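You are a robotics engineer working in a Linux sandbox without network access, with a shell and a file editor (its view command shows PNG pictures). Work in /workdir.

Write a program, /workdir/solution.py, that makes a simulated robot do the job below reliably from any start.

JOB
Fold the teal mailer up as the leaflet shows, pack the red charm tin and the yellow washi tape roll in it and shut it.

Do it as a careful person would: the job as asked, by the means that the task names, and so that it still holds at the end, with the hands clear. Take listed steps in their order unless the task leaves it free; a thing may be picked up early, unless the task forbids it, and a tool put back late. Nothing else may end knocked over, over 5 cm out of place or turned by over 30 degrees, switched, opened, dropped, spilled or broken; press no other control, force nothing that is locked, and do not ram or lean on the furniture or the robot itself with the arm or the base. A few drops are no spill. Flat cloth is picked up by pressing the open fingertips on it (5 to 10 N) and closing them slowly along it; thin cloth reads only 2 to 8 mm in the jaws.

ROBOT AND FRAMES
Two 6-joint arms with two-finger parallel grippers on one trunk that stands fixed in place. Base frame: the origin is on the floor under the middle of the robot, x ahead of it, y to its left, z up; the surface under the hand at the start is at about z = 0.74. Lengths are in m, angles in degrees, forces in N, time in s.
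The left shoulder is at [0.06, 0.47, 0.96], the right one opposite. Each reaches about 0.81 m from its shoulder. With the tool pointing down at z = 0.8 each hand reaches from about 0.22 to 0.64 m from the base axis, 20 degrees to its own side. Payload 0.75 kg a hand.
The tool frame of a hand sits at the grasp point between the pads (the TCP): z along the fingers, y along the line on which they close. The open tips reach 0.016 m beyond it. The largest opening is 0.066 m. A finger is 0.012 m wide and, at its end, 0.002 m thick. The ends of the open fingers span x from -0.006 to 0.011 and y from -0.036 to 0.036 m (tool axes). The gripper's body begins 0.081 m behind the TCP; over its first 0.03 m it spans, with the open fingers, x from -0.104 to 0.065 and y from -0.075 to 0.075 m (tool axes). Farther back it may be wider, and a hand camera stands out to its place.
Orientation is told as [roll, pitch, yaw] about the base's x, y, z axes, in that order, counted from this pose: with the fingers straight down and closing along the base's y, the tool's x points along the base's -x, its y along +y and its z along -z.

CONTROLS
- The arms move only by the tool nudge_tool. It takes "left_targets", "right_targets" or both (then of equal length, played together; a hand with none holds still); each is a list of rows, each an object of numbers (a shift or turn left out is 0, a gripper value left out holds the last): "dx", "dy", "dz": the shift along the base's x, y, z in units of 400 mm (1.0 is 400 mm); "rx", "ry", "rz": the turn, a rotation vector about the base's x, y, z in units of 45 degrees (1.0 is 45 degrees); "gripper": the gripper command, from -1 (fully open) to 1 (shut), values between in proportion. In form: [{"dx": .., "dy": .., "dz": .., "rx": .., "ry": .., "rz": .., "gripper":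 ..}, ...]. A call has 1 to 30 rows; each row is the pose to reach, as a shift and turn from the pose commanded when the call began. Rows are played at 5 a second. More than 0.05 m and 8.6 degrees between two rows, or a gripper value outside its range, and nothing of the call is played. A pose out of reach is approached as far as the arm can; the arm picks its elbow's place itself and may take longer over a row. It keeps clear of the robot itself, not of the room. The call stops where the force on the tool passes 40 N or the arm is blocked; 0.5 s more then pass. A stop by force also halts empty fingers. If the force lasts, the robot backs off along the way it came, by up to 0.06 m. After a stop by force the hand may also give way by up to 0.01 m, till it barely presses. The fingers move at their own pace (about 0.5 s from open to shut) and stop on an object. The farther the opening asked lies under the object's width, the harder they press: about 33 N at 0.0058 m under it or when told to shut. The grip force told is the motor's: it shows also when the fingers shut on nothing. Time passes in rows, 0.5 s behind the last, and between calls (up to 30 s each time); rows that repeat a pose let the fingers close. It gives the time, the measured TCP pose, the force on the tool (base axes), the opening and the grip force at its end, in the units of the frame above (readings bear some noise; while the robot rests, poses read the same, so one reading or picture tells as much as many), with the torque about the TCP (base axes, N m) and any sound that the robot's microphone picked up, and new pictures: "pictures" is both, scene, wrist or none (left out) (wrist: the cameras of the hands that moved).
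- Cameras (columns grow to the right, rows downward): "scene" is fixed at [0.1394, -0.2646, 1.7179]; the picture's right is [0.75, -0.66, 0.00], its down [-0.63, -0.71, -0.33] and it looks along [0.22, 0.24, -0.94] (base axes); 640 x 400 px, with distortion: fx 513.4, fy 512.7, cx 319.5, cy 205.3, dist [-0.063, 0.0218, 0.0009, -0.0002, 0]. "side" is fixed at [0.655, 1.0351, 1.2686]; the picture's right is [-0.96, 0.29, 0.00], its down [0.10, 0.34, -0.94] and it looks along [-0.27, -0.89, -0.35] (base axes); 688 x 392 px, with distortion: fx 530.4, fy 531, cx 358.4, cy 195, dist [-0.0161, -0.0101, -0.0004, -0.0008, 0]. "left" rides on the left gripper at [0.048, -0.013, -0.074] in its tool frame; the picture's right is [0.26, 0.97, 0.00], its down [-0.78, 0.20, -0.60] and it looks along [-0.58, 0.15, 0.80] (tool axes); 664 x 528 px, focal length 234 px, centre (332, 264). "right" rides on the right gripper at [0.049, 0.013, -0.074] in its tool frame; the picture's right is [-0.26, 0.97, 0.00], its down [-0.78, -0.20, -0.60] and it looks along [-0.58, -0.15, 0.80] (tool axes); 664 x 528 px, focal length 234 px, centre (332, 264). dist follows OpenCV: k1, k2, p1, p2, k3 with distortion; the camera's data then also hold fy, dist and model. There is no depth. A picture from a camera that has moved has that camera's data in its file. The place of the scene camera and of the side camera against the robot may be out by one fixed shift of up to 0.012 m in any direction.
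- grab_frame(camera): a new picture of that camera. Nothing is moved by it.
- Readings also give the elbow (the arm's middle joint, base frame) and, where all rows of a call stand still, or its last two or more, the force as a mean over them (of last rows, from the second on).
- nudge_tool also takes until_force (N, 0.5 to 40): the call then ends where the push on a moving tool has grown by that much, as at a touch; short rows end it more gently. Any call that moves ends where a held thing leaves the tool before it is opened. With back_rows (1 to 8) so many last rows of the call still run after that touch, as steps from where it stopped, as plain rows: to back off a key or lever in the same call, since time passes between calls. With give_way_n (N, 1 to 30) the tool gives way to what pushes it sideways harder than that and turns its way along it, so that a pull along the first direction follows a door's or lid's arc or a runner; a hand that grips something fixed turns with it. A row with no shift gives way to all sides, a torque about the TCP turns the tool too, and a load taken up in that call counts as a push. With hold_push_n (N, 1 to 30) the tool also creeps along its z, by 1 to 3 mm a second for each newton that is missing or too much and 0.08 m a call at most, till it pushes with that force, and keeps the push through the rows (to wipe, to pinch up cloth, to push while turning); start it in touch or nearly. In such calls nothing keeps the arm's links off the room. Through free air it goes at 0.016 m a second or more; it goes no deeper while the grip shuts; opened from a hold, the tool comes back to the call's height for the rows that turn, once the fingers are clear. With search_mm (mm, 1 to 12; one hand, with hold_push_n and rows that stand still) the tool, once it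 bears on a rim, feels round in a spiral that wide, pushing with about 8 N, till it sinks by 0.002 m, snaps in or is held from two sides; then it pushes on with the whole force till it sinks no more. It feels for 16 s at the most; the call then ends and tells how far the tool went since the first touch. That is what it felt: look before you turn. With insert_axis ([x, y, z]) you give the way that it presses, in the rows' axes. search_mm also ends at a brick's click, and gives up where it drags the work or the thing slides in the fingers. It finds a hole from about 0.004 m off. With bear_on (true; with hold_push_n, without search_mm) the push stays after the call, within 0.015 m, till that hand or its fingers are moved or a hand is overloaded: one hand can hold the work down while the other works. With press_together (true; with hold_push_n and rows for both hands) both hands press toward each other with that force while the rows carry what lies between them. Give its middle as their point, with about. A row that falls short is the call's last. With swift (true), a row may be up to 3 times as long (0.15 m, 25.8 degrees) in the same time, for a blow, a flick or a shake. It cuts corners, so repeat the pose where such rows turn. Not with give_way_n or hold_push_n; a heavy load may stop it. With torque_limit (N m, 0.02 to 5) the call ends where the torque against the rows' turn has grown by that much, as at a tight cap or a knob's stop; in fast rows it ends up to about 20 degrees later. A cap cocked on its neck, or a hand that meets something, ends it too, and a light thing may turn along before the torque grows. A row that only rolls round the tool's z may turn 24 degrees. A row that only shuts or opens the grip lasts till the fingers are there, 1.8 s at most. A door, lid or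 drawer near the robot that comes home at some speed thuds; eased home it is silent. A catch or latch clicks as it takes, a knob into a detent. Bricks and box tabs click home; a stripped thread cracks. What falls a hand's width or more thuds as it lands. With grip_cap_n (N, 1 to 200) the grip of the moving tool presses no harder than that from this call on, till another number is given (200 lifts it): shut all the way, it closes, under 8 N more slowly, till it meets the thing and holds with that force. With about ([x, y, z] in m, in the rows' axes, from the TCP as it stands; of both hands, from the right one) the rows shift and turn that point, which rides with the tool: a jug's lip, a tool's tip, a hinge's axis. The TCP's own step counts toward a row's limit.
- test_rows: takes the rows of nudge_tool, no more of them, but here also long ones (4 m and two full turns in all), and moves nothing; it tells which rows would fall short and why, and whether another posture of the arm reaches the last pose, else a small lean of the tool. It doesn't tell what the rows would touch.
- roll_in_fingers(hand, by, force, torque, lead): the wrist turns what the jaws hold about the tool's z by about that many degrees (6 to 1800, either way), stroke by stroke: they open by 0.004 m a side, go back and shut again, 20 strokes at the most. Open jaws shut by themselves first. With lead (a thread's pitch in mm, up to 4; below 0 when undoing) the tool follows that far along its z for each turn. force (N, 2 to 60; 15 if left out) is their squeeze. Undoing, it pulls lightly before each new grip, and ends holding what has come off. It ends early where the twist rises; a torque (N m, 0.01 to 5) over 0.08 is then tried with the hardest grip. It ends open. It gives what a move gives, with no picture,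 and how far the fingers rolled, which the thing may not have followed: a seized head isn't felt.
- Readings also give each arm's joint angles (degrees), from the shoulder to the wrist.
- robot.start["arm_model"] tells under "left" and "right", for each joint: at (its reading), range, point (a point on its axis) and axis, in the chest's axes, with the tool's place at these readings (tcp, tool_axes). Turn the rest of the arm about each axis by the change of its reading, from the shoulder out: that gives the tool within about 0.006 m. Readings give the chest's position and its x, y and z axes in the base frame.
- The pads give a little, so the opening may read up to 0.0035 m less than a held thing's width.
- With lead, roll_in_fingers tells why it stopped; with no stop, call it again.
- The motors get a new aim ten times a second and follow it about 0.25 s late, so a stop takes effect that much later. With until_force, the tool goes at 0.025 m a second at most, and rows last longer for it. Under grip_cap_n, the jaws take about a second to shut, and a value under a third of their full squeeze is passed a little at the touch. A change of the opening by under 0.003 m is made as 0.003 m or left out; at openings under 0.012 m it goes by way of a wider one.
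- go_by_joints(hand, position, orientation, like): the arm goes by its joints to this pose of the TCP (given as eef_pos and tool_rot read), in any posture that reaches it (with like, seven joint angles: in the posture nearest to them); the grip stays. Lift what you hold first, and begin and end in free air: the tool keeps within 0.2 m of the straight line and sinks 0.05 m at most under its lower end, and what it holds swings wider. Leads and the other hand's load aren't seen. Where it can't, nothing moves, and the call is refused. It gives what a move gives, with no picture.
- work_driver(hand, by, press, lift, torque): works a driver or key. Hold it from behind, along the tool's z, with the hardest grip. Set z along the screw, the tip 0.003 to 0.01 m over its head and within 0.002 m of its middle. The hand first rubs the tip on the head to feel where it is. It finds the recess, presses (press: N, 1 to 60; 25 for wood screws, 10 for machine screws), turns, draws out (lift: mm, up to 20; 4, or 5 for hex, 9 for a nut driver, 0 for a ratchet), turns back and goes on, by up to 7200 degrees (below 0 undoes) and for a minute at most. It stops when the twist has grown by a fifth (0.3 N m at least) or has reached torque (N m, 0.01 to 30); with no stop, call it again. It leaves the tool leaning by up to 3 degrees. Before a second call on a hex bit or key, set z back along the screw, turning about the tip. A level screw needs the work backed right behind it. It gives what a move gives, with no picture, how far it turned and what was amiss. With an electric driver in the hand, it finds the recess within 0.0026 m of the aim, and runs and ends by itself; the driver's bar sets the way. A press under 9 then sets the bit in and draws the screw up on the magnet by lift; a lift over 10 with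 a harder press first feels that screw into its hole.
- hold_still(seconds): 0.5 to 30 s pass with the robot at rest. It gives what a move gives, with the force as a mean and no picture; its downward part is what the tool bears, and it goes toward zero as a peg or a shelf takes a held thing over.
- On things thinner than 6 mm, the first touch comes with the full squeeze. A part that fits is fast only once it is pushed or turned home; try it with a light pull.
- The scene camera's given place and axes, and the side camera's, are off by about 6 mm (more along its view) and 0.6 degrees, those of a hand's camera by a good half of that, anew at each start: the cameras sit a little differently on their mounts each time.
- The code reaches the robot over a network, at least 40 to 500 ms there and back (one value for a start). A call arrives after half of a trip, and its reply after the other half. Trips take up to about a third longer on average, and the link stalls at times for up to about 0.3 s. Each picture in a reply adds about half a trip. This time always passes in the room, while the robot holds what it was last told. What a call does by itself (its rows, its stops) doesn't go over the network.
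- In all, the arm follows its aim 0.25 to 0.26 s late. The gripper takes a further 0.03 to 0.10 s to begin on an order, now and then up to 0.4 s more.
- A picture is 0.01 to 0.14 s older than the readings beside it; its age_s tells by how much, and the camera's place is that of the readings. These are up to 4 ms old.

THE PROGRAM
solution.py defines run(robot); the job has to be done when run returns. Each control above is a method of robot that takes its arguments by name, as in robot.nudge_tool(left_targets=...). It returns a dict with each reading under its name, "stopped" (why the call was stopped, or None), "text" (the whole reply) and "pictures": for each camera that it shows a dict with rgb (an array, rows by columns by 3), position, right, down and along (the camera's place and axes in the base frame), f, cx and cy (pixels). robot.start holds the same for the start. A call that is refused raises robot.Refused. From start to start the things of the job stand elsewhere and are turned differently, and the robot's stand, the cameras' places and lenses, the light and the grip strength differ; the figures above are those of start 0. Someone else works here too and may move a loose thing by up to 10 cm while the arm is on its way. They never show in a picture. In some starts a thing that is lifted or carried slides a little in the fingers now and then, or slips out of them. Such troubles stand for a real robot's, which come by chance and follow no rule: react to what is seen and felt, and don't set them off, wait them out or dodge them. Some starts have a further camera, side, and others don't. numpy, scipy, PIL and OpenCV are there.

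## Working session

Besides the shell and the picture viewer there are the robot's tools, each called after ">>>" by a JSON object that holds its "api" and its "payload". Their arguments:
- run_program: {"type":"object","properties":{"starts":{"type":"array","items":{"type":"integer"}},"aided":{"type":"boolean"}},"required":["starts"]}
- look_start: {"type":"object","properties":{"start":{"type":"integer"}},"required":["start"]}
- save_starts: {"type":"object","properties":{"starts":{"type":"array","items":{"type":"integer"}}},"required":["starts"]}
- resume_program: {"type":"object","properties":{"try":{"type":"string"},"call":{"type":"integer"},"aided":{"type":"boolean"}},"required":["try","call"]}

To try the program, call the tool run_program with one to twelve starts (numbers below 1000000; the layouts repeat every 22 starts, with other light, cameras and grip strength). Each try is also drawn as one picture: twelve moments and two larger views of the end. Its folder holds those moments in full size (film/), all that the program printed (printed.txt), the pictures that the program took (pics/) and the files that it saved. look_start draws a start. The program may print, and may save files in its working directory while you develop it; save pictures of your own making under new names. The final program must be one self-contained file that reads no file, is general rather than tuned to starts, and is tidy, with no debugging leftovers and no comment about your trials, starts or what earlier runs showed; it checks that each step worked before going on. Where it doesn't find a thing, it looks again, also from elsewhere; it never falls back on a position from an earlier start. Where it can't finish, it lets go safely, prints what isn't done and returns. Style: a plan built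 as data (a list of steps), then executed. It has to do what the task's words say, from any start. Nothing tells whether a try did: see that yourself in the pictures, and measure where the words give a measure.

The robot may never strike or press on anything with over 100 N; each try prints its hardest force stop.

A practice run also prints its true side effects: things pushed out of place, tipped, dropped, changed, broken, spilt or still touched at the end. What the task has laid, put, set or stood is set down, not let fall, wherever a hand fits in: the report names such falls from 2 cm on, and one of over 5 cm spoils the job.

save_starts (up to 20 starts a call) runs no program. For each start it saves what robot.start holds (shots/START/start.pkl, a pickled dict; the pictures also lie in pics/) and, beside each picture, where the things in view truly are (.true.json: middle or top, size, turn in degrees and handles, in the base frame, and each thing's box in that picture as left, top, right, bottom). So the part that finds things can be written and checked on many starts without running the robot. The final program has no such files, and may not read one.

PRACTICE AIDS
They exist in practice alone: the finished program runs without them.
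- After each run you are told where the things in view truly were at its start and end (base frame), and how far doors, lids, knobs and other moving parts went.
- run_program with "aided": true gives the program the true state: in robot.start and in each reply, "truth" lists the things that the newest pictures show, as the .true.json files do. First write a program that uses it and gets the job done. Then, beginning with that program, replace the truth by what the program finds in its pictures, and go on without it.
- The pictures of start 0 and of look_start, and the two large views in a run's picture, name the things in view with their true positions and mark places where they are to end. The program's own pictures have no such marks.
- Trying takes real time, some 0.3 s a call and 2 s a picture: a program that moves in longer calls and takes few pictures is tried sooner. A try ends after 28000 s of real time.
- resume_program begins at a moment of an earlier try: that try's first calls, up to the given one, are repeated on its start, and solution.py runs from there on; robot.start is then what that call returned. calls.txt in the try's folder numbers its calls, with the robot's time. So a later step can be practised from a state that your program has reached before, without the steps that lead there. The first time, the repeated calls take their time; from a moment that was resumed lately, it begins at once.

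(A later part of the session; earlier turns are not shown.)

```bash
cd /workdir && sed -n 1,300p src/4_steps.py
```

```text
# ---------------------------------------------------------------- looking about

def upright_pinch(tilt=0):
    """Axes for jaws that close across a side wall, leaning away from the lid."""
    return rot(-Y, np.interp(tilt, [0, 10, 20, 30, 45], [22, 21, 16, 10, 0])) @ tool(90, tilt, np.interp(tilt, [8, 20, 35, 45], [0, 22, 22, 0]))


OVER_BOX = tool(180, 12, 180)


def stand_off(hand, aside=215, height=125):
    hand.jump(hand.fixed(vec(np.clip(hand.rig.world.place[0] - 20, 300, 400), aside, height), tool(90, 25, -90)))
    if hand.width < WIDE - 5:
        hand.grip(WIDE)


def survey(rig, creases=()):
    """Looks with all cameras; where the mailer is not made out, from farther off and doubting every crease."""
    for vantage in ((), (270, 170), (320, 130)):
        for hand in rig.hands.values():
            stand_off(hand, *vantage)
        with suppress(Failed):
            return rig.look("scene", *SIGN, creases=creases)
        creases = CREASES
    raise Failed("the mailer cannot be made out")


def find_blank(rig):
    for hand in rig.hands.values():
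        hand.jump(hand.fixed(vec(320, 290, 200), tool(90, 15, -90)))
    rig.world = World()
    views = rig.shoot("scene", *SIGN)
    rig.world.search(views[0], np.arange(-180, 180, 8))
    rig.world = rig.world.fitted(views[:1]).revised(views)


def calibrate(rig):
    """Views the flat blank from the postures that the hands will work in."""
    for hand in rig.hands.values():
        for at, axes in (((330, 170, 70), tool(90, 42)), ((330, 100, 70), upright_pinch()), ((370, 120, 110), OVER_BOX),
                         ((350, 80, 170), tool(90, 18, -90))):
            hand.jump(hand.fixed(vec(*at), axes))
            rig.look(hand.side, slip=0)
        stand_off(hand)


def withdraw(rig):
    """Lowers what is carried, lets go, and backs both hands out along their fingers."""
    for hand in sorted(rig.hands.values(), key=lambda hand: hand.bearing):
        if hand.carrying:
            with suppress(Failed, rig.robot.Refused):
                hand.shift((8 - hand.aimed().at[2]) * Z, step=5, until_force=10)
        hand.take_stock()
        way = hand.now()
        loose = way.moved(12 * Z) if hand.bearing else way.moved(gap=min(hand.width + 12, WIDE))
        hand.bearing, hand.carrying = 0, False
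        if way.at[1] < 200 or way.at[2] < 100:
            clear = loose.backed(70)
            aside = clear.moved(np.maximum(vec(-np.inf, 210, 120) - clear.at, 0))
            for ways in ([loose, loose, clear], [aside]):
                with suppress(Failed, rig.robot.Refused):
                    hand.go(*ways, step=15)


# ---------------------------------------------------------------- bringing the mailer within reach

def rolled(world, side):
    angles = world.angles
    return angles[f"{side} outer"] > 80 and angles[f"{side} top"] + angles[f"{side} inner"] > 165


def is_latched(side, rig):
    return f"{side} inner" in rig.locked


def drag(rig, station):
    """Slides the open mailer with a fingertip of each hand."""
    world, press = rig.world, 8
    turn, shift = wrap(station[2] - world.place[2]), vec(*(station - world.place)[:2], 0)
    spots = [(-30, 170), (0, 170), (35, 170)]
    if abs(world.angles["back"]) < 8:
        spots += [(0, 120), (35, 120), (85, 115), (180, 108)]

    def along(hand, way, t):
        A = rot(Z, SIGN[hand.side] * turn * t)
        return way.moved(A @ way.at - way.at + hand.frame()[1].T @ shift * t, axes=A @ way.axes)

    def room(hand, way):
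        ends = np.array([hand.target(along(hand, way, t)).p for t in (0, 1)])
        reach = np.linalg.norm((ends - shoulder(hand.side))[:, :2], axis=1)
        return min(*(ends[:, 0] - 260), *(570 - reach), *(reach - 280))

    def pulling(hand, way, t):
        heading = along(hand, way, t + 0.01).at - along(hand, way, t).at
        return along(hand, way, t).moved(force=press * (0.3 * heading / np.linalg.norm(heading) - Z))

    ways = {}
    for side, hand in rig.hands.items():
        axes = rot(Z, -SIGN[side] * np.clip(world.place[2] + turn / 2, -10, 10)) @ tool(90, 5)
        ways[hand] = max((Way(vec(u, v, CARD), axes, 0) for u, v in spots), key=partial(room, hand))
        hand.jump(ways[hand].moved(80 * Z))
    rig.touch(ways)
    shares = np.linspace(0, 1, int(max(np.linalg.norm(shift) / 20, abs(turn) / 8)) + 2)
    rig.move({hand: [hand.aimed().moved(force=-press * Z)] + [pulling(hand, hand.aimed(), t) for t in shares] for hand in ways}, step=12, rest=2)
    rig.move({hand: [hand.aimed().moved(hand.lag() * [-0.8, -0.8, 0], force=hand.frame()[1].T @ hand.load[:3])] for hand in ways}, step=6, rest=2)
    rig.move({hand: [hand.now().moved(force=-2 * Z), hand.now().moved(60 * Z)] for hand in ways}, rest=0)
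    world.suppose(station)


def carry(hand, station):
    """Slides the box by a finished side wall."""
    way = Way(vec(-14, 85, 38), upright_pinch(), 34)
    hand.jump(way.moved((-20, 0, 62)))
    hand.go(way.moved((-13, 0, 42)), way, step=12)
    hand.grip(0)
    hand.rig.world.suppose(station)
    hand.go(way.moved(gap=0), step=12, turn=3)
    hand.grip(30)
    hand.shift((-15, 0, 55), (-30, 90, 75), rest=0)


def bring(rig, station):
    for _ in range(4):
        if (np.abs(rig.world.place - station) < (14, 20, 7)).all():
            return
        finished = [hand for hand in rig.hands.values() if is_latched(hand.side, rig)]
        if finished:
            carry(max(finished, key=lambda hand: SIGN[hand.side] * -rig.world.place[1]), station)
        else:
            drag(rig, station)
        survey(rig)
    raise Failed("the mailer would not slide to where the hands reach it")


# ---------------------------------------------------------------- front and back wall

BACK_HINGE, FRONT_HINGE = vec(56.5, 0, 1.5), vec(-56.5, 0, 1.5)


def spoke(out, angle):
    return out * cos(angle) + Z * sin(angle)


def hold_down(hand, at=(-8, 14), axes=leaning(100, 24, 180), force=11):
    way = Way(vec(*at, CARD), axes, 0)
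    hand.jump(way.moved((-15, 170 - at[1], 100)))
    hand.go(way.moved((-15, 25, 85)), way.moved(30 * Z), rest=0)
    hand.hold(way, force)


def leave(hand):
    hand.release()
    hand.shift((-10, 5, 35), (-25, 20, 70), (-30, 200 - hand.aimed().at[1], 85), rest=0)


def prise(hand, creases, hinge, out, radius, axes, push, lift, goals=(12, 24, 36), fade=0.0, enough=7):
    """Lifts a flat flap by friction: one fingertip pushes on its cut edge and rides up in an arc."""
    rig, finger = hand.rig, WIDE / 2 * np.sign(axes[:, 1] @ out)
    beside = Way(vec(*hinge, 0) + (radius + 9) * out, axes, WIDE, finger)
    hand.jump(beside.moved(45 * Z))
    for _ in range(4):
        rig.look(hand.side, creases=creases)
        if sum(rig.world.angles[name] for name in creases) > enough:
            return
        hand.go(beside.moved(25 * Z), rest=0)
        rig.touch({hand: beside})
        hand.go(beside.moved(-9 * out, force=-push * out - 4 * Z), step=4, rest=2, share=1.12)
        centre, angle = (hand.now(finger).at - radius * out) * [1, 1, 0], 0
        for goal in goals:
            force = min(goal / 18, 1) * lift * spoke(out, goal + 90) - push * (1 - fade * goal) * spoke(out, (angle + goal) / 2)
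            hand.go(replace(beside, at=centre + radius * spoke(out, goal), force=force), step=4)
            arm = hand.now(finger).at - centre
            angle = np.degrees(np.arctan2(arm[2], arm @ out))
        hand.go(replace(beside, at=centre + radius * spoke(out, angle) + 10 * out), beside.moved(8 * out + (goals[-1] + 8) * Z), step=10)
        rig.world.expect({creases[0]: 0.5 * goals[-1]})
    raise Failed(f"the {creases[0]} would not come off the table")


def tip_back_wall(hand):
    """Gets a finger under the back ear and raises the back wall far enough for the ear to be gripped."""
    def under(angle, v=68, **settings):
        turned = min(angle, 90)
        return Way(BACK_HINGE + 42 * spoke(X, angle - 4) + v * Y, tool(90, 48 + turned / 15, -turned), WIDE, WIDE / 2, **settings)

    def flat(*at, **settings):
        return replace(under(0), at=vec(*at), **settings)

    hold_down(hand.other, (-26, 24), leaning(78, 17, -142))
    prise(hand, [f"{hand.side} back ear"], (80, 85), Y, 52, tool(90, 12), 6, 1.7)
    hand.jump(flat(88, 165, 25))
    hand.rig.touch({hand: flat(88, 150, 0)})
    hand.go(flat(88, 150, 5), flat(90, 130, 4), flat(96, 100, 3.5, force=-Y), flat(98, 70, 5, force=Z - 4 * Y), step=8)
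    hand.go(*(under(angle, force=spoke(X, angle + 90) * min(1 + angle / 25, 4)) for angle in range(20, 101, 20)), step=8, turn=5)
    hand.rig.wait(2)
    hand.go(under(72), under(46, 72), under(46, 160).moved(30 * Z), under(46, 200).moved(60 * Z), step=14, rest=0)
    leave(hand.other)


def raise_back_wall(hand):
    """Grips the back ear, carries the mailer forward by it and folds the wall far over, so that it stays up."""
    def pinch(wall, ear, gap=0, strain=0):
        A = rot(-Y, wall) @ rot(X, ear)
        moment = strain * min(0.1 + (wall - 60) * 0.0025, 0.35)
        axes = A @ rot(Z, 43) @ [[0, 0, -1], [1, 0, 0], [0, -1, 0]]
        return Way(BACK_HINGE + 85 * Y + A @ [28, 31, 0], axes, gap, force=-Z * moment / 0.113, moment=-Y * moment)

    world = hand.rig.world
    way = pinch(world.angles["back"] + 4, world.angles[f"{hand.side} back ear"] - 3, 36)
    hand.jump(way.backed(70), flipped=True)
    hand.rig.look(hand.side, slip=2)
    hand.go(way.backed(50), way, step=12)
    hand.grip(0)
    hand.go(pinch(70, 10, strain=1), pinch(72, 10).moved(2 * Z), step=12, turn=5, rest=0)
    world.suppose(WALL_STATION)
    hand.go(pinch(72, 10).moved(2 * Z), pinch(75, 8, strain=1), step=12, turn=5)
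    hand.go(*(pinch(*angles, strain=1) for angles in ((95, 0), (120, -10), (135, -18), (151, -25))), turn=5)
    hand.rig.wait(10)
    hand.go(pinch(135, -18), pinch(115, -5), pinch(92, 8))
    hand.grip(30)
    hand.go(pinch(92, 8, 30).backed(70), rest=0)


def raise_front_wall(hand):
    """Prises the wall up, the fingertip's low corner leading, gets behind it and folds it far over."""
    def behind(radius, angle, rise=0, push=(0, 0, 0)):
        axes = rot(-X, 15) @ tool(180, 22, -90)
        return Way(FRONT_HINGE + radius * spoke(-X, angle) + vec(0, -20, rise), axes, WIDE, -WIDE / 2, push)

    hold_down(hand.other, (5, 68), leaning(86, 38, 22), 12)
    prise(hand, ["front"], (-56.5, -42), -X, 58.5, rot(Z, -8) @ rot(-X, 13) @ tool(180, 12, -90), 9, 4)
    hand.go(behind(70, 0, 20), behind(68, 0, 4), behind(53, 0, 4, 2 * X), behind(42, 25, 0, 3.6 * X), step=6)
    hand.go(*(behind(42, angle - 3, 0, spoke(-X, angle + 90) * (1.8 + angle / 36)) for angle in (50, 75, 100, 125, 155)), step=8)
    hand.rig.wait(10)
    hand.go(behind(42, 125), behind(42, 100), behind(42, 75), behind(42, 75, 60), step=10, rest=0)
    hand.shift((20, 200, 20), rest=0)
    leave(hand.other)


# ---------------------------------------------------------------- ears and side walls

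EAR_FOLDED, WALL_UPRIGHT = 76, 83


def fold_ear(hand, wall):
    """Sweeps an ear far inwards with the shut fingers, low down by its root."""
    def against(lean, ear, height=None, push=0):
        u, t = (1 if wall == "back" else -1), np.clip(ear / 140, 0, 1)
        height = height or np.interp(ear, [0, 85, 136], [16 + 6 * u, 15.5 + 2.5 * u, 12])
        at = BACK_HINGE + 85 * Y + rot(-Y, lean) @ [height, 40 * cos(ear), 40 * sin(ear)]
        axes = leaning(102 + 14 * t, np.interp(ear, [0, 85, 136], [52, 44, 47]), 3 * t) if u > 0 else leaning(np.interp(ear, [0, 60, 140], [112, 98, 88]), 41, 32 * t)
        return Way(at * [u, 1, 1], axes, 0, force=push * vec(-u * cos(ear), -sin(ear), -0.7 * (ear > 90)))

    lean, start = hand.rig.world.angles[wall], hand.rig.world.angles[f"{hand.side} {wall} ear"] - 35
    way = against(lean, min(start, 30))
    way = way.moved(-12 * X * (wall == "front"))
    hand.jump(way.moved((0, 55, 36)))
    hand.rig.look(hand.side, slip=3)
    hand.go(way.moved((0, 30, 10)), way, step=12, rest=0)
    hand.go(*(against(min(lean + ear / 10, 87), ear, push=0.5 + ear / 79) for ear in (0, 30, 60, 85, 110, 140) if ear > min(start, 30)), step=9)
    hand.rig.wait(4)
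    hand.go(against(85, 100, 12), against(85, 60, 16), against(85, 60, 16).moved((0, 45, 36)), step=12, rest=0)
    hand.rig.world.expect({f"{hand.side} {wall} ear": 86})


def fold_ears(hand):
    hold_down(hand.other)
    for wall in ("back", "front"):
        if hand.rig.world.angles[f"{hand.side} {wall} ear"] < EAR_FOLDED:
            fold_ear(hand, wall)
    hand.shift((0, 40, 50), rest=0)
    leave(hand.other)


def straighten_walls(hand):
    """Nudges the walls upright again; the back one by way of the lid's wing."""
    hold_down(hand.other)
    if hand.rig.world.angles["front"] < WALL_UPRIGHT + 2:
        way = Way(vec(-100, 60, 42), tool(90, 15), 0)
        hand.jump(way.moved((0, 60, 58)))
        hand.go(way.moved(40 * Z), way, way.moved(15 * X), step=14, rest=0)
        hand.go(way.moved(35 * X, force=2.5 * X), step=6, rest=2)
        hand.go(way.moved((15, 5, 3)), way.moved((20, 110, 68)), step=20, rest=0)
    if hand.rig.world.angles["back"] < WALL_UPRIGHT + 2:
        way = Way(vec(112, 110, 120), tool(80, 35, 50), 0)
        hand.jump(way.moved((-7, 65, 5)))
        hand.go(way, way.moved(-72 * X, force=-X), step=12, rest=2)
        hand.go(way.moved(-37 * X), way.moved((-37, 80, 15)), step=20, rest=0)
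    leave(hand.other)


def on_side(angle, radius, tilt, gap, finger, push=0, u=-15):
    """A fingertip at the side flap, which turns about the foot of the outer wall."""
    return Way(vec(u, 88.2, 1.5) + radius * spoke(Y, angle), tool(90, tilt), gap, finger * gap / 2, push * spoke(Y, angle + 90))


def raise_side(hand):
    """Lifts the side flap and folds it past upright, so that it rests high enough for a finger to get behind."""
    hold_down(hand.other)
```

```bash
cd /workdir && sed -n 300,600p src/4_steps.py; cat src/5_plan.py
```

```text
    hold_down(hand.other)
    prise(hand, [f"{hand.side} inner", f"{hand.side} top"], (-10, 150.5), Y, 61, tool(90, 12), 8, 2.5, (12, 24, 36, 50), 1 / 120, 10)
    hand.go(on_side(10, 140, 42, WIDE, 1), on_side(1.2, 136, 42, WIDE, 1), step=12, rest=0)
    arc = ((1.5, 115, 42, WIDE), (5, 98, 42, WIDE), (15, 86, 42, WIDE), (40, 82, 40, 60), (70, 80, 38, 50), (98, 80, 38, 40))
    hand.go(*(on_side(*point, 1, 1 + point[0] / 100) for point in arc), step=9)
    hand.rig.wait(2)
    hand.go(*(on_side(angle, radius, 42, 50, 1) for angle, radius in ((70, 85), (45, 95), (30, 140))), step=14, rest=0)


def roll_side(hand):
    """One finger rolls the inner wall over and down while the other backs the outer wall."""
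    def rolling(bend, along, tilt, u):
        at, axes = vec(u, 82, 60.6) + rot(X, bend) @ [0, 1.5, along], upright_pinch(tilt)
        gap = np.clip((89.7 - at[1]) / axes[1, 1], 0, WIDE)
        hand.go(Way(at, axes, gap, -gap / 2, -2.5 * sin(bend) * Z), step=5, turn=3)
        if np.abs(hand.lag()).max() > 18:
            raise Failed(f"the {hand.side} inner wall jammed")

    hand.go(on_side(36, 125, 50, WIDE, -1), on_side(42, 95, 50, WIDE, -1), step=14, rest=0)
    hand.go(*(on_side(angle, 80, 50, WIDE, -1, 1 + angle / 100, u) for angle, u in ((55, -17), (80, -20), (105, -24))), step=8)
    for point in ((75, 36, 48, -22), (90, 38, 41, -20), (105, 42, 33, -17), (120, 46, 24, -13)):
        rolling(*point)
    leave(hand.other)
    for point in ((135, 49, 14, -12), (148, 51, 5, -11), (158, 52, 0, -10)):
        rolling(*point)


def latch_side(hand):
    """A low pinch brings the tabs over their slots and, eased and slid down, draws them in; a press on the
    inner edge of the wall's top seats it."""
    rig, side = hand.rig, hand.side
    home = {f"{side} {name}": 90 for name in ("outer", "top", "inner", "front ear", "back ear")}
    for gap in (20, 13, 0, 15):
        hand.go(Way(vec(-10, min(89.7 - gap / 2, 85), 19), upright_pinch(), gap), turn=2, rest=2)
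    rig.world.expect(home, 2)
    rig.look(side, slip=10)
    hand.go(Way(vec(-7, 85, 21), upright_pinch()), step=6)
    hand.grip(0)
    rig.look(side, slip=8)
    hand.grip(0, squeeze=9)
    way = hand.now()
    upright = rot(Y, np.clip(0.7 * (-7 - way.at[0]), 0, 10)) @ way.axes
    hand.go(way.moved(force=-7 * Z), way.moved(-3 * Z, axes=upright, force=-10 * Z), step=3, turn=3, rest=3)
    hand.go(hand.now())
    hand.grip(14)
    hand.go(way.moved(gap=14), way.moved(gap=44), way.moved(gap=44), way.moved(60 * Z))
    rig.look(side, slip=6)
    way = Way(vec(-25, 59, 55), upright_pinch(42), 0)
    hand.go(way.moved((0, 5, 35)), way.moved(8 * Z), rest=0)
    hand.go(way.moved(force=-14 * Z), step=4, rest=3)
    hand.go(way.moved(25 * Z), way.moved((0, 111, 55)), rest=0)
    if "click" in rig.heard:
        rig.locked.update(home)


def fold_side(hand):
    hand.rig.heard = ""
    if rolled(hand.rig.world, hand.side):
        above = Way(vec(-6, 76, 85), upright_pinch(), 40)
        hand.jump(above)
        hand.go(above, above.moved(-66 * Z), step=12)
    else:
        raise_side(hand)
        roll_side(hand)
    latch_side(hand)


# ---------------------------------------------------------------- the tin and the tape roll

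Grip = namedtuple("Grip", "offset open width slide")
LIKE = 0.56
PLACES_IN_BOX = {TIN: vec(4, -22, CARD), TAPE: vec(4, 43, CARD)}
GRIPS = {TIN: Grip(0, WIDE, 48, 0), TAPE: Grip(20, 26, 9, 10)}
PARKING = vec(370, 355, 5)


def find(rig, thing):
    """Looks for a thing in the last pictures, then from over one part of the table after another."""
    vantages = [(hand, at) for at in ((330, 300, 170), (380, 150, 240), (400, 400, 170), (300, 200, 200)) for hand in rig.hands.values()]
    views = rig.views
    for hand, at in vantages:
        seen = max(rig.world.spot(view, thing) for view in views)
        if seen.likeness > LIKE:
            return seen
        hand.jump(hand.fixed(vec(*at), tool(90, 5, -20)))
        views = rig.shoot("scene", hand.side)
        stand_off(hand)
    raise Failed(f"the {thing.name} is nowhere to be seen")


def grasp(hand, thing, middle, spin):
    """The grip on a thing whose middle is given in the base's mirrored axes."""
    grip, turn = GRIPS[thing], rot(Z, spin)
    return hand.fixed(middle - turn @ Y * grip.offset, turn @ OVER_BOX, gap=grip.open)


def spin_for(hand, thing, seen):
    """The least spin about the vertical that suits the thing and that the wrist's range allows."""
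    x, y = (vec(*seen.place, 0) - shoulder(hand.side))[:2] * [1, SIGN[hand.side]]
    least = 16 + np.degrees(np.arctan2(y, x))
    return least + (SIGN[hand.side] * seen.yaw - least) % 180 if any(thing.half) else max(least, 0)


def check_held(hand, thing):
    hand.carrying = -5 < hand.width - GRIPS[thing].width < 8
    if not hand.carrying:
        raise Failed(f"the {thing.name} is not in the fingers")


def fetch(rig, thing):
    """Hovers over the thing until it is seen to lie where expected, grips it, and takes it, just above
    the table, to the parking place, where the hand has room to turn it square."""
    seen = find(rig, thing)
    for _ in range(5):
        hand = rig.hands["left" if seen.place[1] > 0 else "right"]
        spin = spin_for(hand, thing, seen)
        hand.jump(grasp(hand, thing, hand.mirror @ vec(*seen.place, 65), spin))
        earlier, seen = seen, rig.world.spot(rig.shoot(hand.side)[0], thing)
        if seen.likeness < LIKE:
            stand_off(hand)
            seen = find(rig, thing)
        elif np.linalg.norm(np.subtract(seen.place, earlier.place)) < 12:
            break
    else:
        raise Failed(f"the {thing.name} does not stay where it is seen")
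    spin += wrap(2 * SIGN[hand.side] * (seen.yaw - earlier.yaw)) / 2 * any(thing.half)
    middle = hand.mirror @ vec(*seen.place, 5)
    way = grasp(hand, thing, middle, spin)
    hand.go(way.moved(30 * Z), way, step=10, turn=8, rest=2)
    hand.grip(0)
    check_held(hand, thing)
    route = [grasp(hand, thing, middle + (PARKING - middle) * t, spin + (5 - spin) * t) for t in np.linspace(0, 1, 5)]
    hand.go(*(way.moved(10 * Z, gap=None) for way in route), step=20, turn=7, rest=0)
    check_held(hand, thing)
    return hand


def set_down(hand, thing, way):
    check_held(hand, thing)
    hand.go(way.moved(7 * Z), way.moved(force=-2 * Z), step=7, rest=2)
    hand.grip(hand.width + 10)
    hand.carrying = False


def is_clear(thing, rig):
    return abs(find(rig, thing).place[1]) > 315


def clear_away(thing, rig):
    hand = fetch(rig, thing)
    set_down(hand, thing, hand.aimed().moved(-10 * Z))
    hand.shift(60 * Z, rest=0)


def is_packed(thing, rig):
    origin, R = rig.world.frame()
    return (np.abs(R.T @ (vec(*find(rig, thing).place, TABLE) - origin))[:2] < (35, 60)).all()


def pack(thing, rig):
    """Lowers the thing where the fingers have room and slides it out of the wings' way."""
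    hand = fetch(rig, thing)
    rig.look("scene", hand.other.side, slip=2)
    way = Way(hand.mirror @ PLACES_IN_BOX[thing] + vec(0, -GRIPS[thing].offset, 5.5), OVER_BOX)
    beside = replace(way, at=vec(-8, 160, 15))
    hand.go(beside, step=25, rest=0)
    check_held(hand, thing)
    hand.go(beside.moved(62 * Z), way.moved((-8, 0, 69)), way.moved(15 * Z), way.moved(7 * Z), step=25, rest=0)
    way = way.moved(-GRIPS[thing].slide * hand.mirror @ Y)
    set_down(hand, thing, way)
    hand.go(way.moved((-5, 0, 30)), way.moved((-18, 0, 85)), way.moved((-30, 170, 95)), step=15, rest=0)


# ---------------------------------------------------------------- the lid

LID_HINGE, LID_LENGTH = vec(56.5, 0, 60.5), 109.8


def lid_angle(world):
    """From upright, 0, to shut, 90."""
    return world.angles["back"] + world.angles["lid"] - 90


def on_lid(lid, along, off=1.5):
    return LID_HINGE + rot(-Y, lid) @ [off, 0, along]


def on_tuck(lid, tuck, along, off=1.5):
    return on_lid(lid, LID_LENGTH, 0) + rot(-Y, lid + tuck) @ [off, 0, along]


def crease_tuck(hand):
    """Pinches the tuck flap from the side and bends it, while the flat wings prop the lid on the walls."""
    def pinch(lid, tuck, gap=0, down=0):
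        A = rot(-Y, lid + tuck)
        z, x = -A @ [0, cos(22), sin(22)], -A @ [0, sin(22), -cos(22)]
        return Way(on_tuck(lid, tuck, 27, 0) + 52 * Y, np.c_[x, np.cross(z, x), z], gap, force=-down * Z)

    world = hand.rig.world
    way = pinch(lid_angle(world), world.angles["tuck"], 40)
    hand.jump(way.backed(70))
    hand.rig.look(hand.side, slip=2)
    hand.go(way.backed(50), way, step=12)
    hand.grip(0)
    hand.go(*(pinch(lid, tuck, 0, down) for lid, tuck, down in ((7, 30, 1), (5, 60, 4), (0, 90, 7), (-4, 112, 8)) if tuck > world.angles["tuck"]), turn=5)
    hand.rig.wait(3)
    hand.go(pinch(0, 90, 0, 3), pinch(2, 66))
    hand.grip(30)
    hand.go(pinch(2, 66, 30).backed(60), pinch(2, 66, 30).moved((-30, 140, 20)), rest=0)


def fold_wing(hand):
    """Sweeps a wing far inwards while the other hand holds the box down by way of the tin, and looks along its edge."""
    def against(wing, lid=0, out=30, push=0):
        t = np.clip(wing / 148, 0, 1)
        at = LID_HINGE + 2 * X + rot(-Y, lid - 2) @ (vec(0, 77, 27) + rot(Z, wing) @ [3.5, out, 0])
        return Way(at, leaning(54 + 62 * t, 64, 26 + 8 * t), 0, force=-push * vec(cos(wing), sin(wing), 0))

    holder, crease = hand.other, f"{hand.side} wing"
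    on_tin = Way(holder.mirror @ (PLACES_IN_BOX[TIN] + vec(-2, 5, TIN.height)), tool(168, 20, 172), 0)
    holder.jump(replace(on_tin, at=vec(-30, 170, 105)))
    holder.go(on_tin.moved((-32, 0, 79)), on_tin.moved((-8, 0, 40)), rest=0)
    holder.hold(on_tin, 13)
    start = min(hand.rig.world.angles[crease] - 25, 40)
    way = against(start, out=32)
    hand.jump(way.moved((15, 70, 15)))
    hand.rig.look(hand.side, slip=3)
    hand.go(way.moved((10, 45, 8)), way, step=12, rest=0)
    arc = ((0, 0, 0.7), (30, 5, 2.3), (60, 5, 3.8), (90, 0, 3.8), (120, -4, 3.5), (150, -8, 4.2))
    hand.go(*(against(wing, lid, push=push) for wing, lid, push in arc if wing > start), step=6)
    hand.rig.wait(5)
    hand.go(against(110, -3), against(80), against(55), against(55).moved((-5, 50, 15)), against(55).moved((-20, 90, 60)), step=12, rest=0)
    leave(holder)
    hand.rig.world.expect({crease: 60}, 12)
    hand.jump(Way(vec(-70, 105, 125), tool(90, 10), WIDE))
    hand.grip(WIDE)
    hand.rig.look(hand.side, "scene", creases=[crease])


def astride(tilt):
    """Axes for jaws that straddle the crease between lid and tuck, leaning towards the robot by `tilt`."""
    return rot(-Y, tilt) @ tool(90, 22, -90)


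def shut_lid(hand):
    """With the jaws astride the lid's far edge, the front finger draws the lid down by the tuck and curls that
    into the box, which the other hand backs from behind; the rear finger then presses the lid home."""
    def steering(lid, tuck, tilt, along, force=(0, 0, 0)):
        return Way(on_tuck(lid, tuck, along), astride(tilt), 46, -23, force)

    def pressing(lid, along, tilt, gap, down):
        return Way(on_lid(lid, along), astride(tilt), gap, gap / 2, -down * Z)

    rig, backer = hand.rig, hand.other
    if lid_angle(rig.world) < 15:
        bring(rig, BOX_STATION)
    start, rest = lid_angle(rig.world), rig.world.angles["tuck"]
    way = steering(start, rest, -3, 21)
    hand.jump(way.moved((-30, 128, 50)))
    hand.go(way.moved((-10, 10, 35)), way.moved(8 * Z), step=15, rest=0)
    hand.go(*(steering(lid, np.clip(78 + lid / 3, rest + 14, 92), -3, 21, -(0.6 + lid / 30) * Z)
              for lid in np.linspace(start, max(start, 52), 5)), step=5)
    behind = Way(vec(59, 0, 50), leaning(62, 43, 120), 0)
    backer.jump(behind.moved((30, 160, 50)))
    backer.go(behind.moved((25, 30, 15)), behind.moved(12 * X), step=20, rest=0)
    backer.go(behind, step=4)
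    rig.world.expect({"lid": 50, "tuck": 92}, 5)
    rig.look(hand.side, backer.side, slip=5)
    for way in (steering(53, 105, 1, 25, (1.5, 0, -3)), steering(53, 118, 6, 28, (3, 0, -4)), steering(62, 116, 9, 28, (2, 0, -3.5)),
                steering(70, 113, 15, 28, (2, 0, -3.5)), steering(76, 112, 13, 20, (2, 0, -3.5)),
                pressing(78, 62, 10, 52, 4), pressing(80, 66, 0, 64, 4)):
        rig.move({hand: [way], backer: [backer.aimed().moved(force=-way.force[0] * X)]}, step=5, turn=4)
    backer.go(behind.moved(12 * X), behind.moved((25, 30, 15)), behind.moved((10, 190, 60)), rest=0)
    hand.go(pressing(84, 72, 0, WIDE, 5), pressing(91, 76, 0, WIDE, 9), step=6, turn=4)
    rig.wait(8)
    hand.shift(25 * Z, (0, 170, 100), rest=0)


def press_lid(hand):
    way = Way(on_lid(lid_angle(hand.rig.world), 85), tool(90, 15, -90), 0)
    hand.jump(way.moved((0, 100, 60)))
    hand.go(way.moved(30 * Z), way.moved(5 * Z), rest=0)
    hand.go(replace(way, at=on_lid(91, 85), force=-9 * Z), step=4)
    hand.rig.wait(8)
    hand.shift(25 * Z, (0, 170, 80), rest=0)


# ---------------------------------------------------------------- the plan

FLAT_STATION, WALL_STATION, BOX_STATION = vec(297, 5, 0), vec(412, 0, 0), vec(355, 0, 0)
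SHUT = {"lid": 90, "tuck": 90, "left wing": 92, "right wing": 92}
TRIES = 4


@dataclass
class Step:
    """`act` is tried until `done` holds, with the mailer at `station`; `folds` are the crease angles it should leave."""
    name: str
    act: Callable
    done: Callable
    station: np.ndarray = None
    folds: dict = field(default_factory=dict)


def by(side, action):
    return lambda rig: action(rig.hands[side])


def at_least(angle, *creases):
    return lambda rig: all(rig.world.angles[name] >= angle for name in creases)


def blank_found(rig):
    return bool(rig.views) and rig.world.agreement(rig.views) > 0.55


def is_shut(rig):
    return lid_angle(rig.world) > 85 and at_least(50, "left wing", "right wing")(rig)


PLAN = [
    Step("find the mailer", find_blank, blank_found),
    Step("calibrate the hands", calibrate, lambda rig: blank_found(rig) and rig.world.calibrated),
    *(Step(f"move the {thing.name} out of the way", partial(clear_away, thing), partial(is_clear, thing)) for thing in (TIN, TAPE)),
    Step("tip the back wall up", by("right", tip_back_wall), at_least(30, "back"), FLAT_STATION, {"back": 44, "right back ear": 15}),
    Step("raise the back wall", by("right", raise_back_wall), at_least(78, "back"), None, {"back": 84, "right back ear": 5}),
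    Step("raise the front wall", by("right", raise_front_wall), at_least(78, "front"), WALL_STATION,
         {"front": 85, "left front ear": -10, "right front ear": -10}),
    *(Step(f"fold the {side} ears in", by(side, fold_ears), at_least(EAR_FOLDED, f"{side} front ear", f"{side} back ear"), WALL_STATION,
           {f"{side} front ear": 84, f"{side} back ear": 84, "front": 80, "back": 80}) for side in ("right", "left")),
    Step("straighten the walls", by("left", straighten_walls), at_least(WALL_UPRIGHT, "front", "back"), WALL_STATION, {"front": 87, "back": 86}),
    *(Step(f"roll the {side} side wall in", by(side, fold_side), partial(is_latched, side), WALL_STATION,
           {f"{side} outer": 90, f"{side} top": 90, f"{side} inner": 90}) for side in SIGN),
    *(Step(f"pack the {thing.name}", partial(pack, thing), partial(is_packed, thing), BOX_STATION) for thing in (TIN, TAPE)),
    Step("crease the tuck flap", by("left", crease_tuck), at_least(45, "tuck"), BOX_STATION, {"tuck": 60}),
    *(Step(f"fold the {side} wing in", by(side, fold_wing), at_least(80, f"{side} wing"), BOX_STATION) for side in SIGN),
    Step("tuck the lid in", by("right", shut_lid), lambda rig: lid_angle(rig.world) > 72, None, SHUT),
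    Step("press the lid home", by("left", press_lid), is_shut, None, SHUT),
]


def carry_out(rig, step):
    for attempt in range(TRIES + 1):
        try:
            if attempt:
                survey(rig, list(step.folds))
            if step.done(rig):
                return True
            if attempt == TRIES:
                break
            if step.station is not None:
                bring(rig, step.station)
            step.act(rig)
            rig.world.expect(step.folds)
        except (Failed, rig.robot.Refused) as trouble:
            print(f"{step.name}: {trouble}")
            withdraw(rig)
    return False


def run(robot):
    rig = Rig(robot)
    for number, step in enumerate(PLAN):
        if not carry_out(rig, step):
            withdraw(rig)
            print("Not done:", "; ".join(step.name for step in PLAN[number:]))
            return
    print("The mailer is folded, packed and shut.")
```

```bash
cd /workdir && cat src/2_sight.py
```

```text
# ---------------------------------------------------------------- pictures

def joints_read(reply, side):
    R = Rotation.from_euler("xyz", reply[f"{side}_tool_rot"], degrees=True).as_matrix() @ DOWN
    return inverse(side, np.array(reply[f"{side}_eef_pos"]) * 1000, R, np.delete(reply[f"{side}_joint angles"], 2))


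class View:
    """A picture, its camera, and the readings that were taken with it."""

    def __init__(self, name, reply):
        self.name, self.lens = name, reply["pictures"][name]
        self.joints = {side: joints_read(reply, side) for side in SIGN}
        self.widths = {side: reply[f"{side}_width"] * 1000 for side in SIGN}
        self.eye = np.array(self.lens["position"]) * 1000
        self.axes = Rotation.from_matrix(np.array([self.lens[k] for k in ("right", "down", "along")]).T).as_matrix()
        self.rgb = cv2.GaussianBlur(self.lens["rgb"].astype(np.float32), (0, 0), 0.7)
        red, green = self.rgb[..., 0], self.rgb[..., 1]
        self.teal = np.minimum((green - red) / (green + red + 16), 0.45)
        self.tone = np.log(green + 8)
        self.free = np.ones_like(green)
        self.tint = np.median(self.rgb[(self.teal < 0.05) & (green > 70)], axis=0)

    def project(self, points, camera):
        eye, axes = camera
        lens, d = self.lens, (points - eye) @ axes
        x, y = (d[..., k] / np.maximum(d[..., 2], 1e-3) for k in (0, 1))
        if "dist" in lens:
            k1, k2, p1, p2, k3 = lens["dist"]
            r2 = np.minimum(x * x + y * y, 1.5)
            scale = 1 + r2 * (k1 + r2 * (k2 + r2 * k3))
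            x, y = x * scale + 2 * p1 * x * y + p2 * (r2 + 2 * x * x), y * scale + p1 * (r2 + 2 * y * y) + 2 * p2 * x * y
        return np.stack([lens["f"] * x + lens["cx"], lens.get("fy", lens["f"]) * y + lens["cy"]], -1)

    def hull(self, corners, camera):
        """The outline in the picture of a convex body, which may reach behind the camera."""
        share = np.linspace(0, 1, 12)[:, None, None, None]
        points = (corners[:, None] * share + corners * (1 - share)).reshape(-1, 3)
        pixels = self.project(points[(points - camera[0]) @ camera[1][:, 2] > 6], camera)
        return cv2.convexHull(np.clip(pixels if len(pixels) else [[-99, -99]], -4000, 4000).astype(np.int32))

    def cover(self, corners, camera):
        hull = self.hull(corners, camera)
        cv2.fillConvexPoly(self.free, hull, 0)
        cv2.polylines(self.free, [hull], True, 0, 20 if self.name in SIGN else 5)

    @cached_property
    def tealness(self):
        """At half size: 1 where the picture is teal, -1 where it is not, 0 where the robot is in the way."""
        return cv2.resize(np.clip((self.teal - 0.14) * 12, -1, 1) * self.free, None, fx=0.5, fy=0.5, interpolation=cv2.INTER_AREA)

    def silhouette(self, camera, frames):
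        mask = np.zeros_like(self.tealness)
        for panel, (R, t) in zip(PANELS.values(), frames.values()):
            corners = np.insert(panel.corners, 2, CARD / 2, axis=1) @ R.T + t
            cv2.fillConvexPoly(mask, self.hull(corners, camera) // 2, 1)
        return mask

    def outline(self, camera, frames, among=True):
        """The outline points in sight: their numbers, places, pixels, outward normals, and whether
        they only show as one shade of teal against another."""
        eye, axes = camera
        R, t = (np.array(part)[EDGE_PANEL] for part in zip(*frames.values()))
        points, out = np.einsum("nij,nj->ni", R, EDGE_POINT) + t, np.einsum("nij,nj->ni", R, EDGE_OUT)
        distance = np.linalg.norm(eye - points, axis=1)
        back = (eye - points) / distance[:, None]
        facing = (R[:, :, 2] * back).sum(1)
        points += R[:, :, 2] * np.sign(facing)[:, None] * CARD / 2
        pixels = self.project(points, camera)
        inside = ((pixels > 2) & (pixels < np.array(self.free.shape[::-1]) - 3)).all(1)
        k = np.flatnonzero(among & inside & (np.abs(facing) > 0.1) & ((points - eye) @ axes[:, 2] > 15))
        k = k[self.free[pixels[k, 1].astype(int), pixels[k, 0].astype(int)] > 0]
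        k = k[first_hit(frames, eye, points[k] - out[k], EDGE_PANEL[k]) > 0.995]
        beyond = points[k] + out[k] * (3.5 / np.maximum(np.abs(facing[k]), 0.3))[:, None]
        backed = np.isfinite(first_hit(frames, eye, beyond))
        cut_shows = (out[k] * back[k]).sum(1) * CARD * self.lens["f"] / distance[k] > 1
        usable = ~(EDGE_CREASED[k] & backed)
        k, faint = k[usable], (backed & ~cut_shows)[usable]
        along = self.project(points[k] + np.cross(R[k, :, 2], out[k]), camera) - pixels[k]
        normals = along[:, ::-1] * [1, -1] / np.linalg.norm(along, axis=1)[:, None]
        normals *= np.sign(((self.project(points[k] + out[k], camera) - pixels[k]) * normals).sum(1))[:, None]
        return k, points[k], pixels[k], normals, faint

    def edges(self, pixels, normals, faint, windows):
        """Offset and strength (0 to 1) of the likeliest edge across each outline point."""
        if len(pixels) == 0:
            return np.zeros(0), np.zeros(0)
        blur = np.clip(np.median(windows) / 4, 0.6, 4)
        half = int(4 * windows.max() + 6 * blur)
        offsets = np.arange(-half, half + 1) / 2
        grid = (pixels[:, None] + normals[:, None] * offsets[:, None]).astype(np.float32)

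        def profile(image):
            return cv2.remap(image, grid, None, cv2.INTER_LINEAR, borderMode=cv2.BORDER_REPLICATE)

        def rise(image):
            return gaussian_filter1d(profile(image), 2 * blur, axis=1, order=1, mode="nearest") * 5 * np.hypot(blur, 1)

        response = -rise(self.teal) / 0.3
        response = np.where(faint[:, None], np.maximum(0.7 * response, np.minimum(2 * np.abs(rise(self.tone)), 0.7)), response)
        peak = (response >= np.roll(response, 1, 1)) & (response >= np.roll(response, -1, 1)) & (profile(self.free) > 0.99)
        strength = np.clip((response - 0.15) / 0.6, 0, 1) * peak
        best = (strength * np.exp(-0.5 * (offsets / (1.3 * windows[:, None])) ** 2)).argmax(1)
        return offsets[best], strength[np.arange(len(best)), best]


# ---------------------------------------------------------------- what is known of the world

ERRORS = {"left": slice(0, 12), "right": slice(12, 24), "scene": slice(24, 30)}
PLACE = slice(30, 33)
KNOWN = 33
AREA = 30
Sighting = namedtuple("Sighting", "likeness place yaw")


class World:
    """Estimates, from edges in the pictures, the mailer's place and crease angles together with the
    errors of the arms' joint readings and of the cameras' mounts."""

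    def __init__(self):
        arm = [1.2] * 3 + [2.5] * 3 + [3] * 3 + [0.4] * 3
        self.state = np.zeros(KNOWN)
        self.state[PLACE] = 330, 0, 0
        self.cov = np.diag(np.square(arm + arm + [9] * 3 + [0.6] * 3 + [14, 14, 3]))
        self.angles = dict.fromkeys(CREASES, 0.0)
        self.doubt = dict.fromkeys(CREASES, 0.3)

    @property
    def place(self):
        return self.state[PLACE]

    @property
    def calibrated(self):
        return all(np.sqrt(np.diag(self.cov)[ERRORS[side]][3:5]).max() < 0.35 for side in SIGN)

    def frame(self, state=None):
        x, y, yaw = (self.state if state is None else state)[PLACE]
        return vec(x, y, TABLE), rot(Z, yaw)

    def joint_errors(self, side):
        return self.state[ERRORS[side]][:6]

    def camera(self, view, state=None):
        """The camera's true place and axes in the base frame."""
        errors = (self.state if state is None else state)[ERRORS[view.name]]
        if view.name not in SIGN:
            return view.eye + errors[:3], rot(errors[3:]) @ view.axes
        q = view.joints[view.name]
        (p_read, R_read), (p, R) = forward(view.name, q), forward(view.name, q + errors[:6])
        return p + R @ (R_read.T @ (view.eye - p_read) + errors[6:9]), R @ rot(errors[9:]) @ R_read.T @ view.axes

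    def camera_at_mailer(self, view, state=None):
        (origin, R), (eye, axes) = self.frame(state), self.camera(view, state)
        return R.T @ (eye - origin), R.T @ axes

    def mask_robot(self, view):
        view.cover(TRUNK, self.camera(view))
        for side in SIGN:
            parts = bodies(side, view.joints[side] + self.joint_errors(side), view.widths[side])
            for corners in parts[:2] if side == view.name else parts:
                view.cover(corners, self.camera(view))

    def loosen(self, shift, turn):
        """Allows for the mailer having moved."""
        self.cov[PLACE, PLACE] += np.diag(np.square([shift, shift, turn]))

    def suppose(self, place):
        self.state[PLACE] = place
        self.loosen(10, 4)

    def expect(self, angles, doubt=10):
        self.angles.update(angles)
        self.doubt.update(dict.fromkeys(angles, doubt))

    def camera_slopes(self, view):
        """How the camera shifts and turns against the mailer with each unknown."""
        eye, axes = self.camera_at_mailer(view)
        slopes = np.zeros((6, KNOWN))
        for k in np.r_[ERRORS[view.name], PLACE]:
            moved_eye, moved_axes = self.camera_at_mailer(view, self.state + 0.01 * np.eye(KNOWN)[k])
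            slopes[:, k] = np.r_[moved_eye - eye, turn_between(axes, moved_axes)] / 0.01
        return slopes

    def fitted(self, views, guess=0, rounds=9):
        """A new World in which the outline is drawn onto the pictures' edges, in narrowing windows."""
        jitter = [[0.6] * 3 + [0.15] * 3 if view.name in SIGN else [0.2] * 3 + [0.02] * 3 for view in views]
        start = np.r_[self.state, [self.angles[name] for name in CREASES], np.zeros(6 * len(views))]
        spread = block_diag(self.cov, np.diag(np.square(np.r_[[self.doubt[name] for name in CREASES], np.ravel(jitter)])))
        prior, x, creases = np.linalg.inv(spread), start.copy(), slice(KNOWN, KNOWN + len(CREASES))
        slopes = [self.camera_slopes(view) for view in views]
        x[:KNOWN] += guess
        for _ in range(rounds):
            frames, rows = fold(dict(zip(CREASES, x[creases]))), []
            for i, view in enumerate(views):
                own = slice(creases.stop + 6 * i, creases.stop + 6 * i + 6)
                eye, axes = self.camera_at_mailer(view, x)
                camera = eye + x[own][:3], rot(x[own][3:]) @ axes
                k, points, pixels, normals, faint = view.outline(camera, frames)
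                pull = (((view.project(points + 0.1 * np.eye(3)[:, None], camera) - pixels) * normals).sum(2) / 0.1).T
                J = np.zeros((len(k), len(x)))
                J[:, own] = -np.c_[pull, np.radians(np.cross(points - camera[0], pull))]
                J[:, :KNOWN] = J[:, own] @ slopes[i]
                for column, name in enumerate(CREASES, KNOWN):
                    (R, t), panel = frames[name], PANELS[name]
                    swing = np.cross(R @ panel.axis, points - R @ [*panel.pivot, CARD / 2] - t)
                    J[:, column] = np.radians((swing * pull).sum(1)) * EDGE_MOVED[name][k]
                windows = np.clip(1.3 * np.sqrt((J @ spread * J).sum(1)), 1.3, 24)
                rows.append((J, windows, *view.edges(pixels, normals, faint, windows)))
            J, windows, offsets, strength = (np.concatenate(column) for column in zip(*rows))
            step = np.zeros(len(x))
            for _ in range(4):
                weights = strength / (1 + ((offsets - J @ step) / (0.6 * windows)) ** 2) ** 2 / (8 * np.maximum(0.4 * windows, 1) ** 2)
                cov = np.linalg.inv(J.T * weights @ J + prior)
                step = cov @ (J.T @ (weights * offsets) - prior @ (x - start))
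            x += step
            spread = 0.45 * spread + 0.55 * cov
        world = World()
        world.state, world.cov = x[:KNOWN], cov[:KNOWN, :KNOWN]
        world.angles, world.doubt = dict(zip(CREASES, x[creases])), dict(zip(CREASES, np.sqrt(np.diag(cov)[creases])))
        return world

    def support(self, views, angles=None, among=True, within=1.5):
        """How many of the outline points in sight lie on an edge, and how many are in sight."""
        frames, found, seen = fold(angles or self.angles), 0, 0
        for view in views:
            camera = self.camera_at_mailer(view)
            k, points, pixels, normals, faint = view.outline(camera, frames, among)
            windows = np.clip(within * view.lens["f"] / np.linalg.norm(points - camera[0], axis=1), 1.2, 10)
            offsets, strength = view.edges(pixels, normals, faint, windows)
            found += (np.minimum(2 * strength, 1) * (np.abs(offsets) <= windows)).sum()
            seen += len(k)
        return found, seen

    def agreement(self, views, among=True):
        found, seen = self.support(views, among=among)
        return found / max(seen, 1)

    def merit(self, views, angles=None, **options):
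        """Counts for the outline lying on edges, and for the silhouette covering teal and nothing else."""
        (found, seen), frames, area = self.support(views, angles, **options), fold(angles or self.angles), 0
        for view in views:
            camera = self.camera_at_mailer(view)
            area += (view.silhouette(camera, frames) * view.tealness).sum() * (2 * np.linalg.norm(camera[0]) / view.lens["f"]) ** 2
        return found - 0.45 * seen + area / AREA

    def scan(self, views, name):
        """The angle of one crease, out of its whole range, that the pictures bear out best."""
        return max(np.arange(0, 125, 4.0), key=lambda angle: self.merit(
            views, angles={**self.angles, name: angle}, among=EDGE_MOVED[name], within=2.5))

    def search(self, view, turns):
        """Moves the mailer to where its silhouette covers the most teal of the scene picture."""
        camera, frames = self.camera(view), fold(self.angles)
        shapes = [np.c_[PANELS[name].corners, np.full(len(PANELS[name].corners), CARD)] @ R.T + t for name, (R, t) in frames.items()]
        for turns in (turns, np.arange(-6, 7, 2)):
            origin, matches = self.frame()[0], []
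            middle = view.project(origin, camera)
            for yaw in self.place[2] + turns:
                stamp = np.zeros((241, 241), np.float32)
                for shape in shapes:
                    pixels = (view.project(shape @ rot(Z, yaw).T + origin, camera) - middle) / 2 + 120
                    cv2.fillConvexPoly(stamp, np.round(pixels).astype(np.int32), 1)
                _, best, _, at = cv2.minMaxLoc(cv2.filter2D(view.tealness, -1, stamp, borderType=cv2.BORDER_CONSTANT))
                matches.append((best, yaw, at))
            _, yaw, at = max(matches)
            ray = camera[1] @ [(2 * at[0] - view.lens["cx"]) / view.lens["f"], (2 * at[1] - view.lens["cy"]) / view.lens["f"], 1]
            self.state[PLACE] = *(camera[0] + ray * (TABLE - camera[0][2]) / ray[2])[:2], wrap(yaw)

    def relocated(self, view, angles):
        world = deepcopy(self)
        world.expect(angles)
        world.search(view, np.arange(-48, 49, 8))
        world.loosen(10, 3)
        return world

    def rescanned(self, views, creases):
        world = deepcopy(self)
        for name in creases:
            world.expect({name: world.scan(views, name)}, 4)
        return world

    def revised(self, views, creases=()):
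        """The best fit to new pictures. It allows for the named creases standing quite otherwise than
        expected and, while the fit is poor, for the mailer or a camera being far from its place."""
        def best(worlds):
            return max(worlds, key=lambda world: world.merit(views))

        def poor(world):
            return any(found < 0.5 * seen - 10 for found, seen in (world.support([view]) for view in views))

        start, world = self, self.fitted(views)
        if poor(world) and views[0].name == "scene":
            shapes = [{}] + [{name: angle} for name in creases[:1] for angle in (0, 30, 60, 90)]
            moved = [self.relocated(views[0], angles) for angles in shapes]
            fits = [(m.fitted(views, guess), m) for m in moved for guess in (0, m.fitted(views[:1]).state - m.state)]
            world, start = max([(world, self)] + fits, key=lambda pair: pair[0].merit(views))
        for guess in np.random.default_rng(0).multivariate_normal(np.zeros(KNOWN), start.cov, 12):
            if poor(world):
                world = best([world, start.fitted(views, guess)])
        if creases:
            scanned = world.rescanned(views, creases)
            start = deepcopy(start)
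            start.expect({name: scanned.angles[name] for name in creases}, 5)
            world = best([world, start.fitted(views, world.state - start.state)])
        return world

    def match(self, view, thing, middle, span, scale, yaws):
        """Where the thing's top face best matches the picture, seen from above: likeness, place, yaw."""
        xs, ys = (np.arange(c - s, c + s, scale) for c, s in zip(middle, span))
        plane = np.stack(np.broadcast_arrays(xs[:, None], ys, TABLE + thing.height), -1)
        grid = view.project(plane, self.camera(view)).astype(np.float32)
        free = cv2.remap(view.free, grid, None, cv2.INTER_LINEAR)
        colour = np.maximum(cv2.remap(view.rgb, grid, None, cv2.INTER_LINEAR) / view.tint @ thing.colour, 0) * free
        reach = int((np.hypot(*thing.half) + thing.rounding + 3) / scale)
        offsets, matches = np.moveaxis(np.mgrid[-reach:reach + 1, -reach:reach + 1], 0, -1) * scale, []
        for yaw in yaws:
            beyond = np.abs(offsets @ rot(Z, yaw)[:2, :2]) - thing.half
            depth = thing.rounding - np.linalg.norm(np.maximum(beyond, 0), axis=-1) - np.minimum(beyond.max(-1), 0)
            stamp = cv2.GaussianBlur(((depth > 0) & (depth < thing.rim)).astype(np.float32), (0, 0), 1.5 / scale)
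            stamp -= stamp.mean()
            mean, square = (cv2.blur(image, stamp.shape) for image in (colour, colour**2))
            likeness = cv2.filter2D(colour, -1, stamp / stamp.std() / stamp.size) / np.sqrt(square - mean**2 + 4e-4)
            _, best, _, (j, i) = cv2.minMaxLoc(likeness)
            matches.append((best, (xs[i], ys[j]), yaw))
        return max(matches)

    def spot(self, view, thing):
        yaws = np.arange(-90, 90, 9) if any(thing.half) else [0]
        _, place, yaw = self.match(view, thing, (380, 0), (280, 620), 2, yaws)
        return Sighting(*self.match(view, thing, place, (60, 60), 0.5, yaw + np.arange(-6, 7, 1.5)))
```

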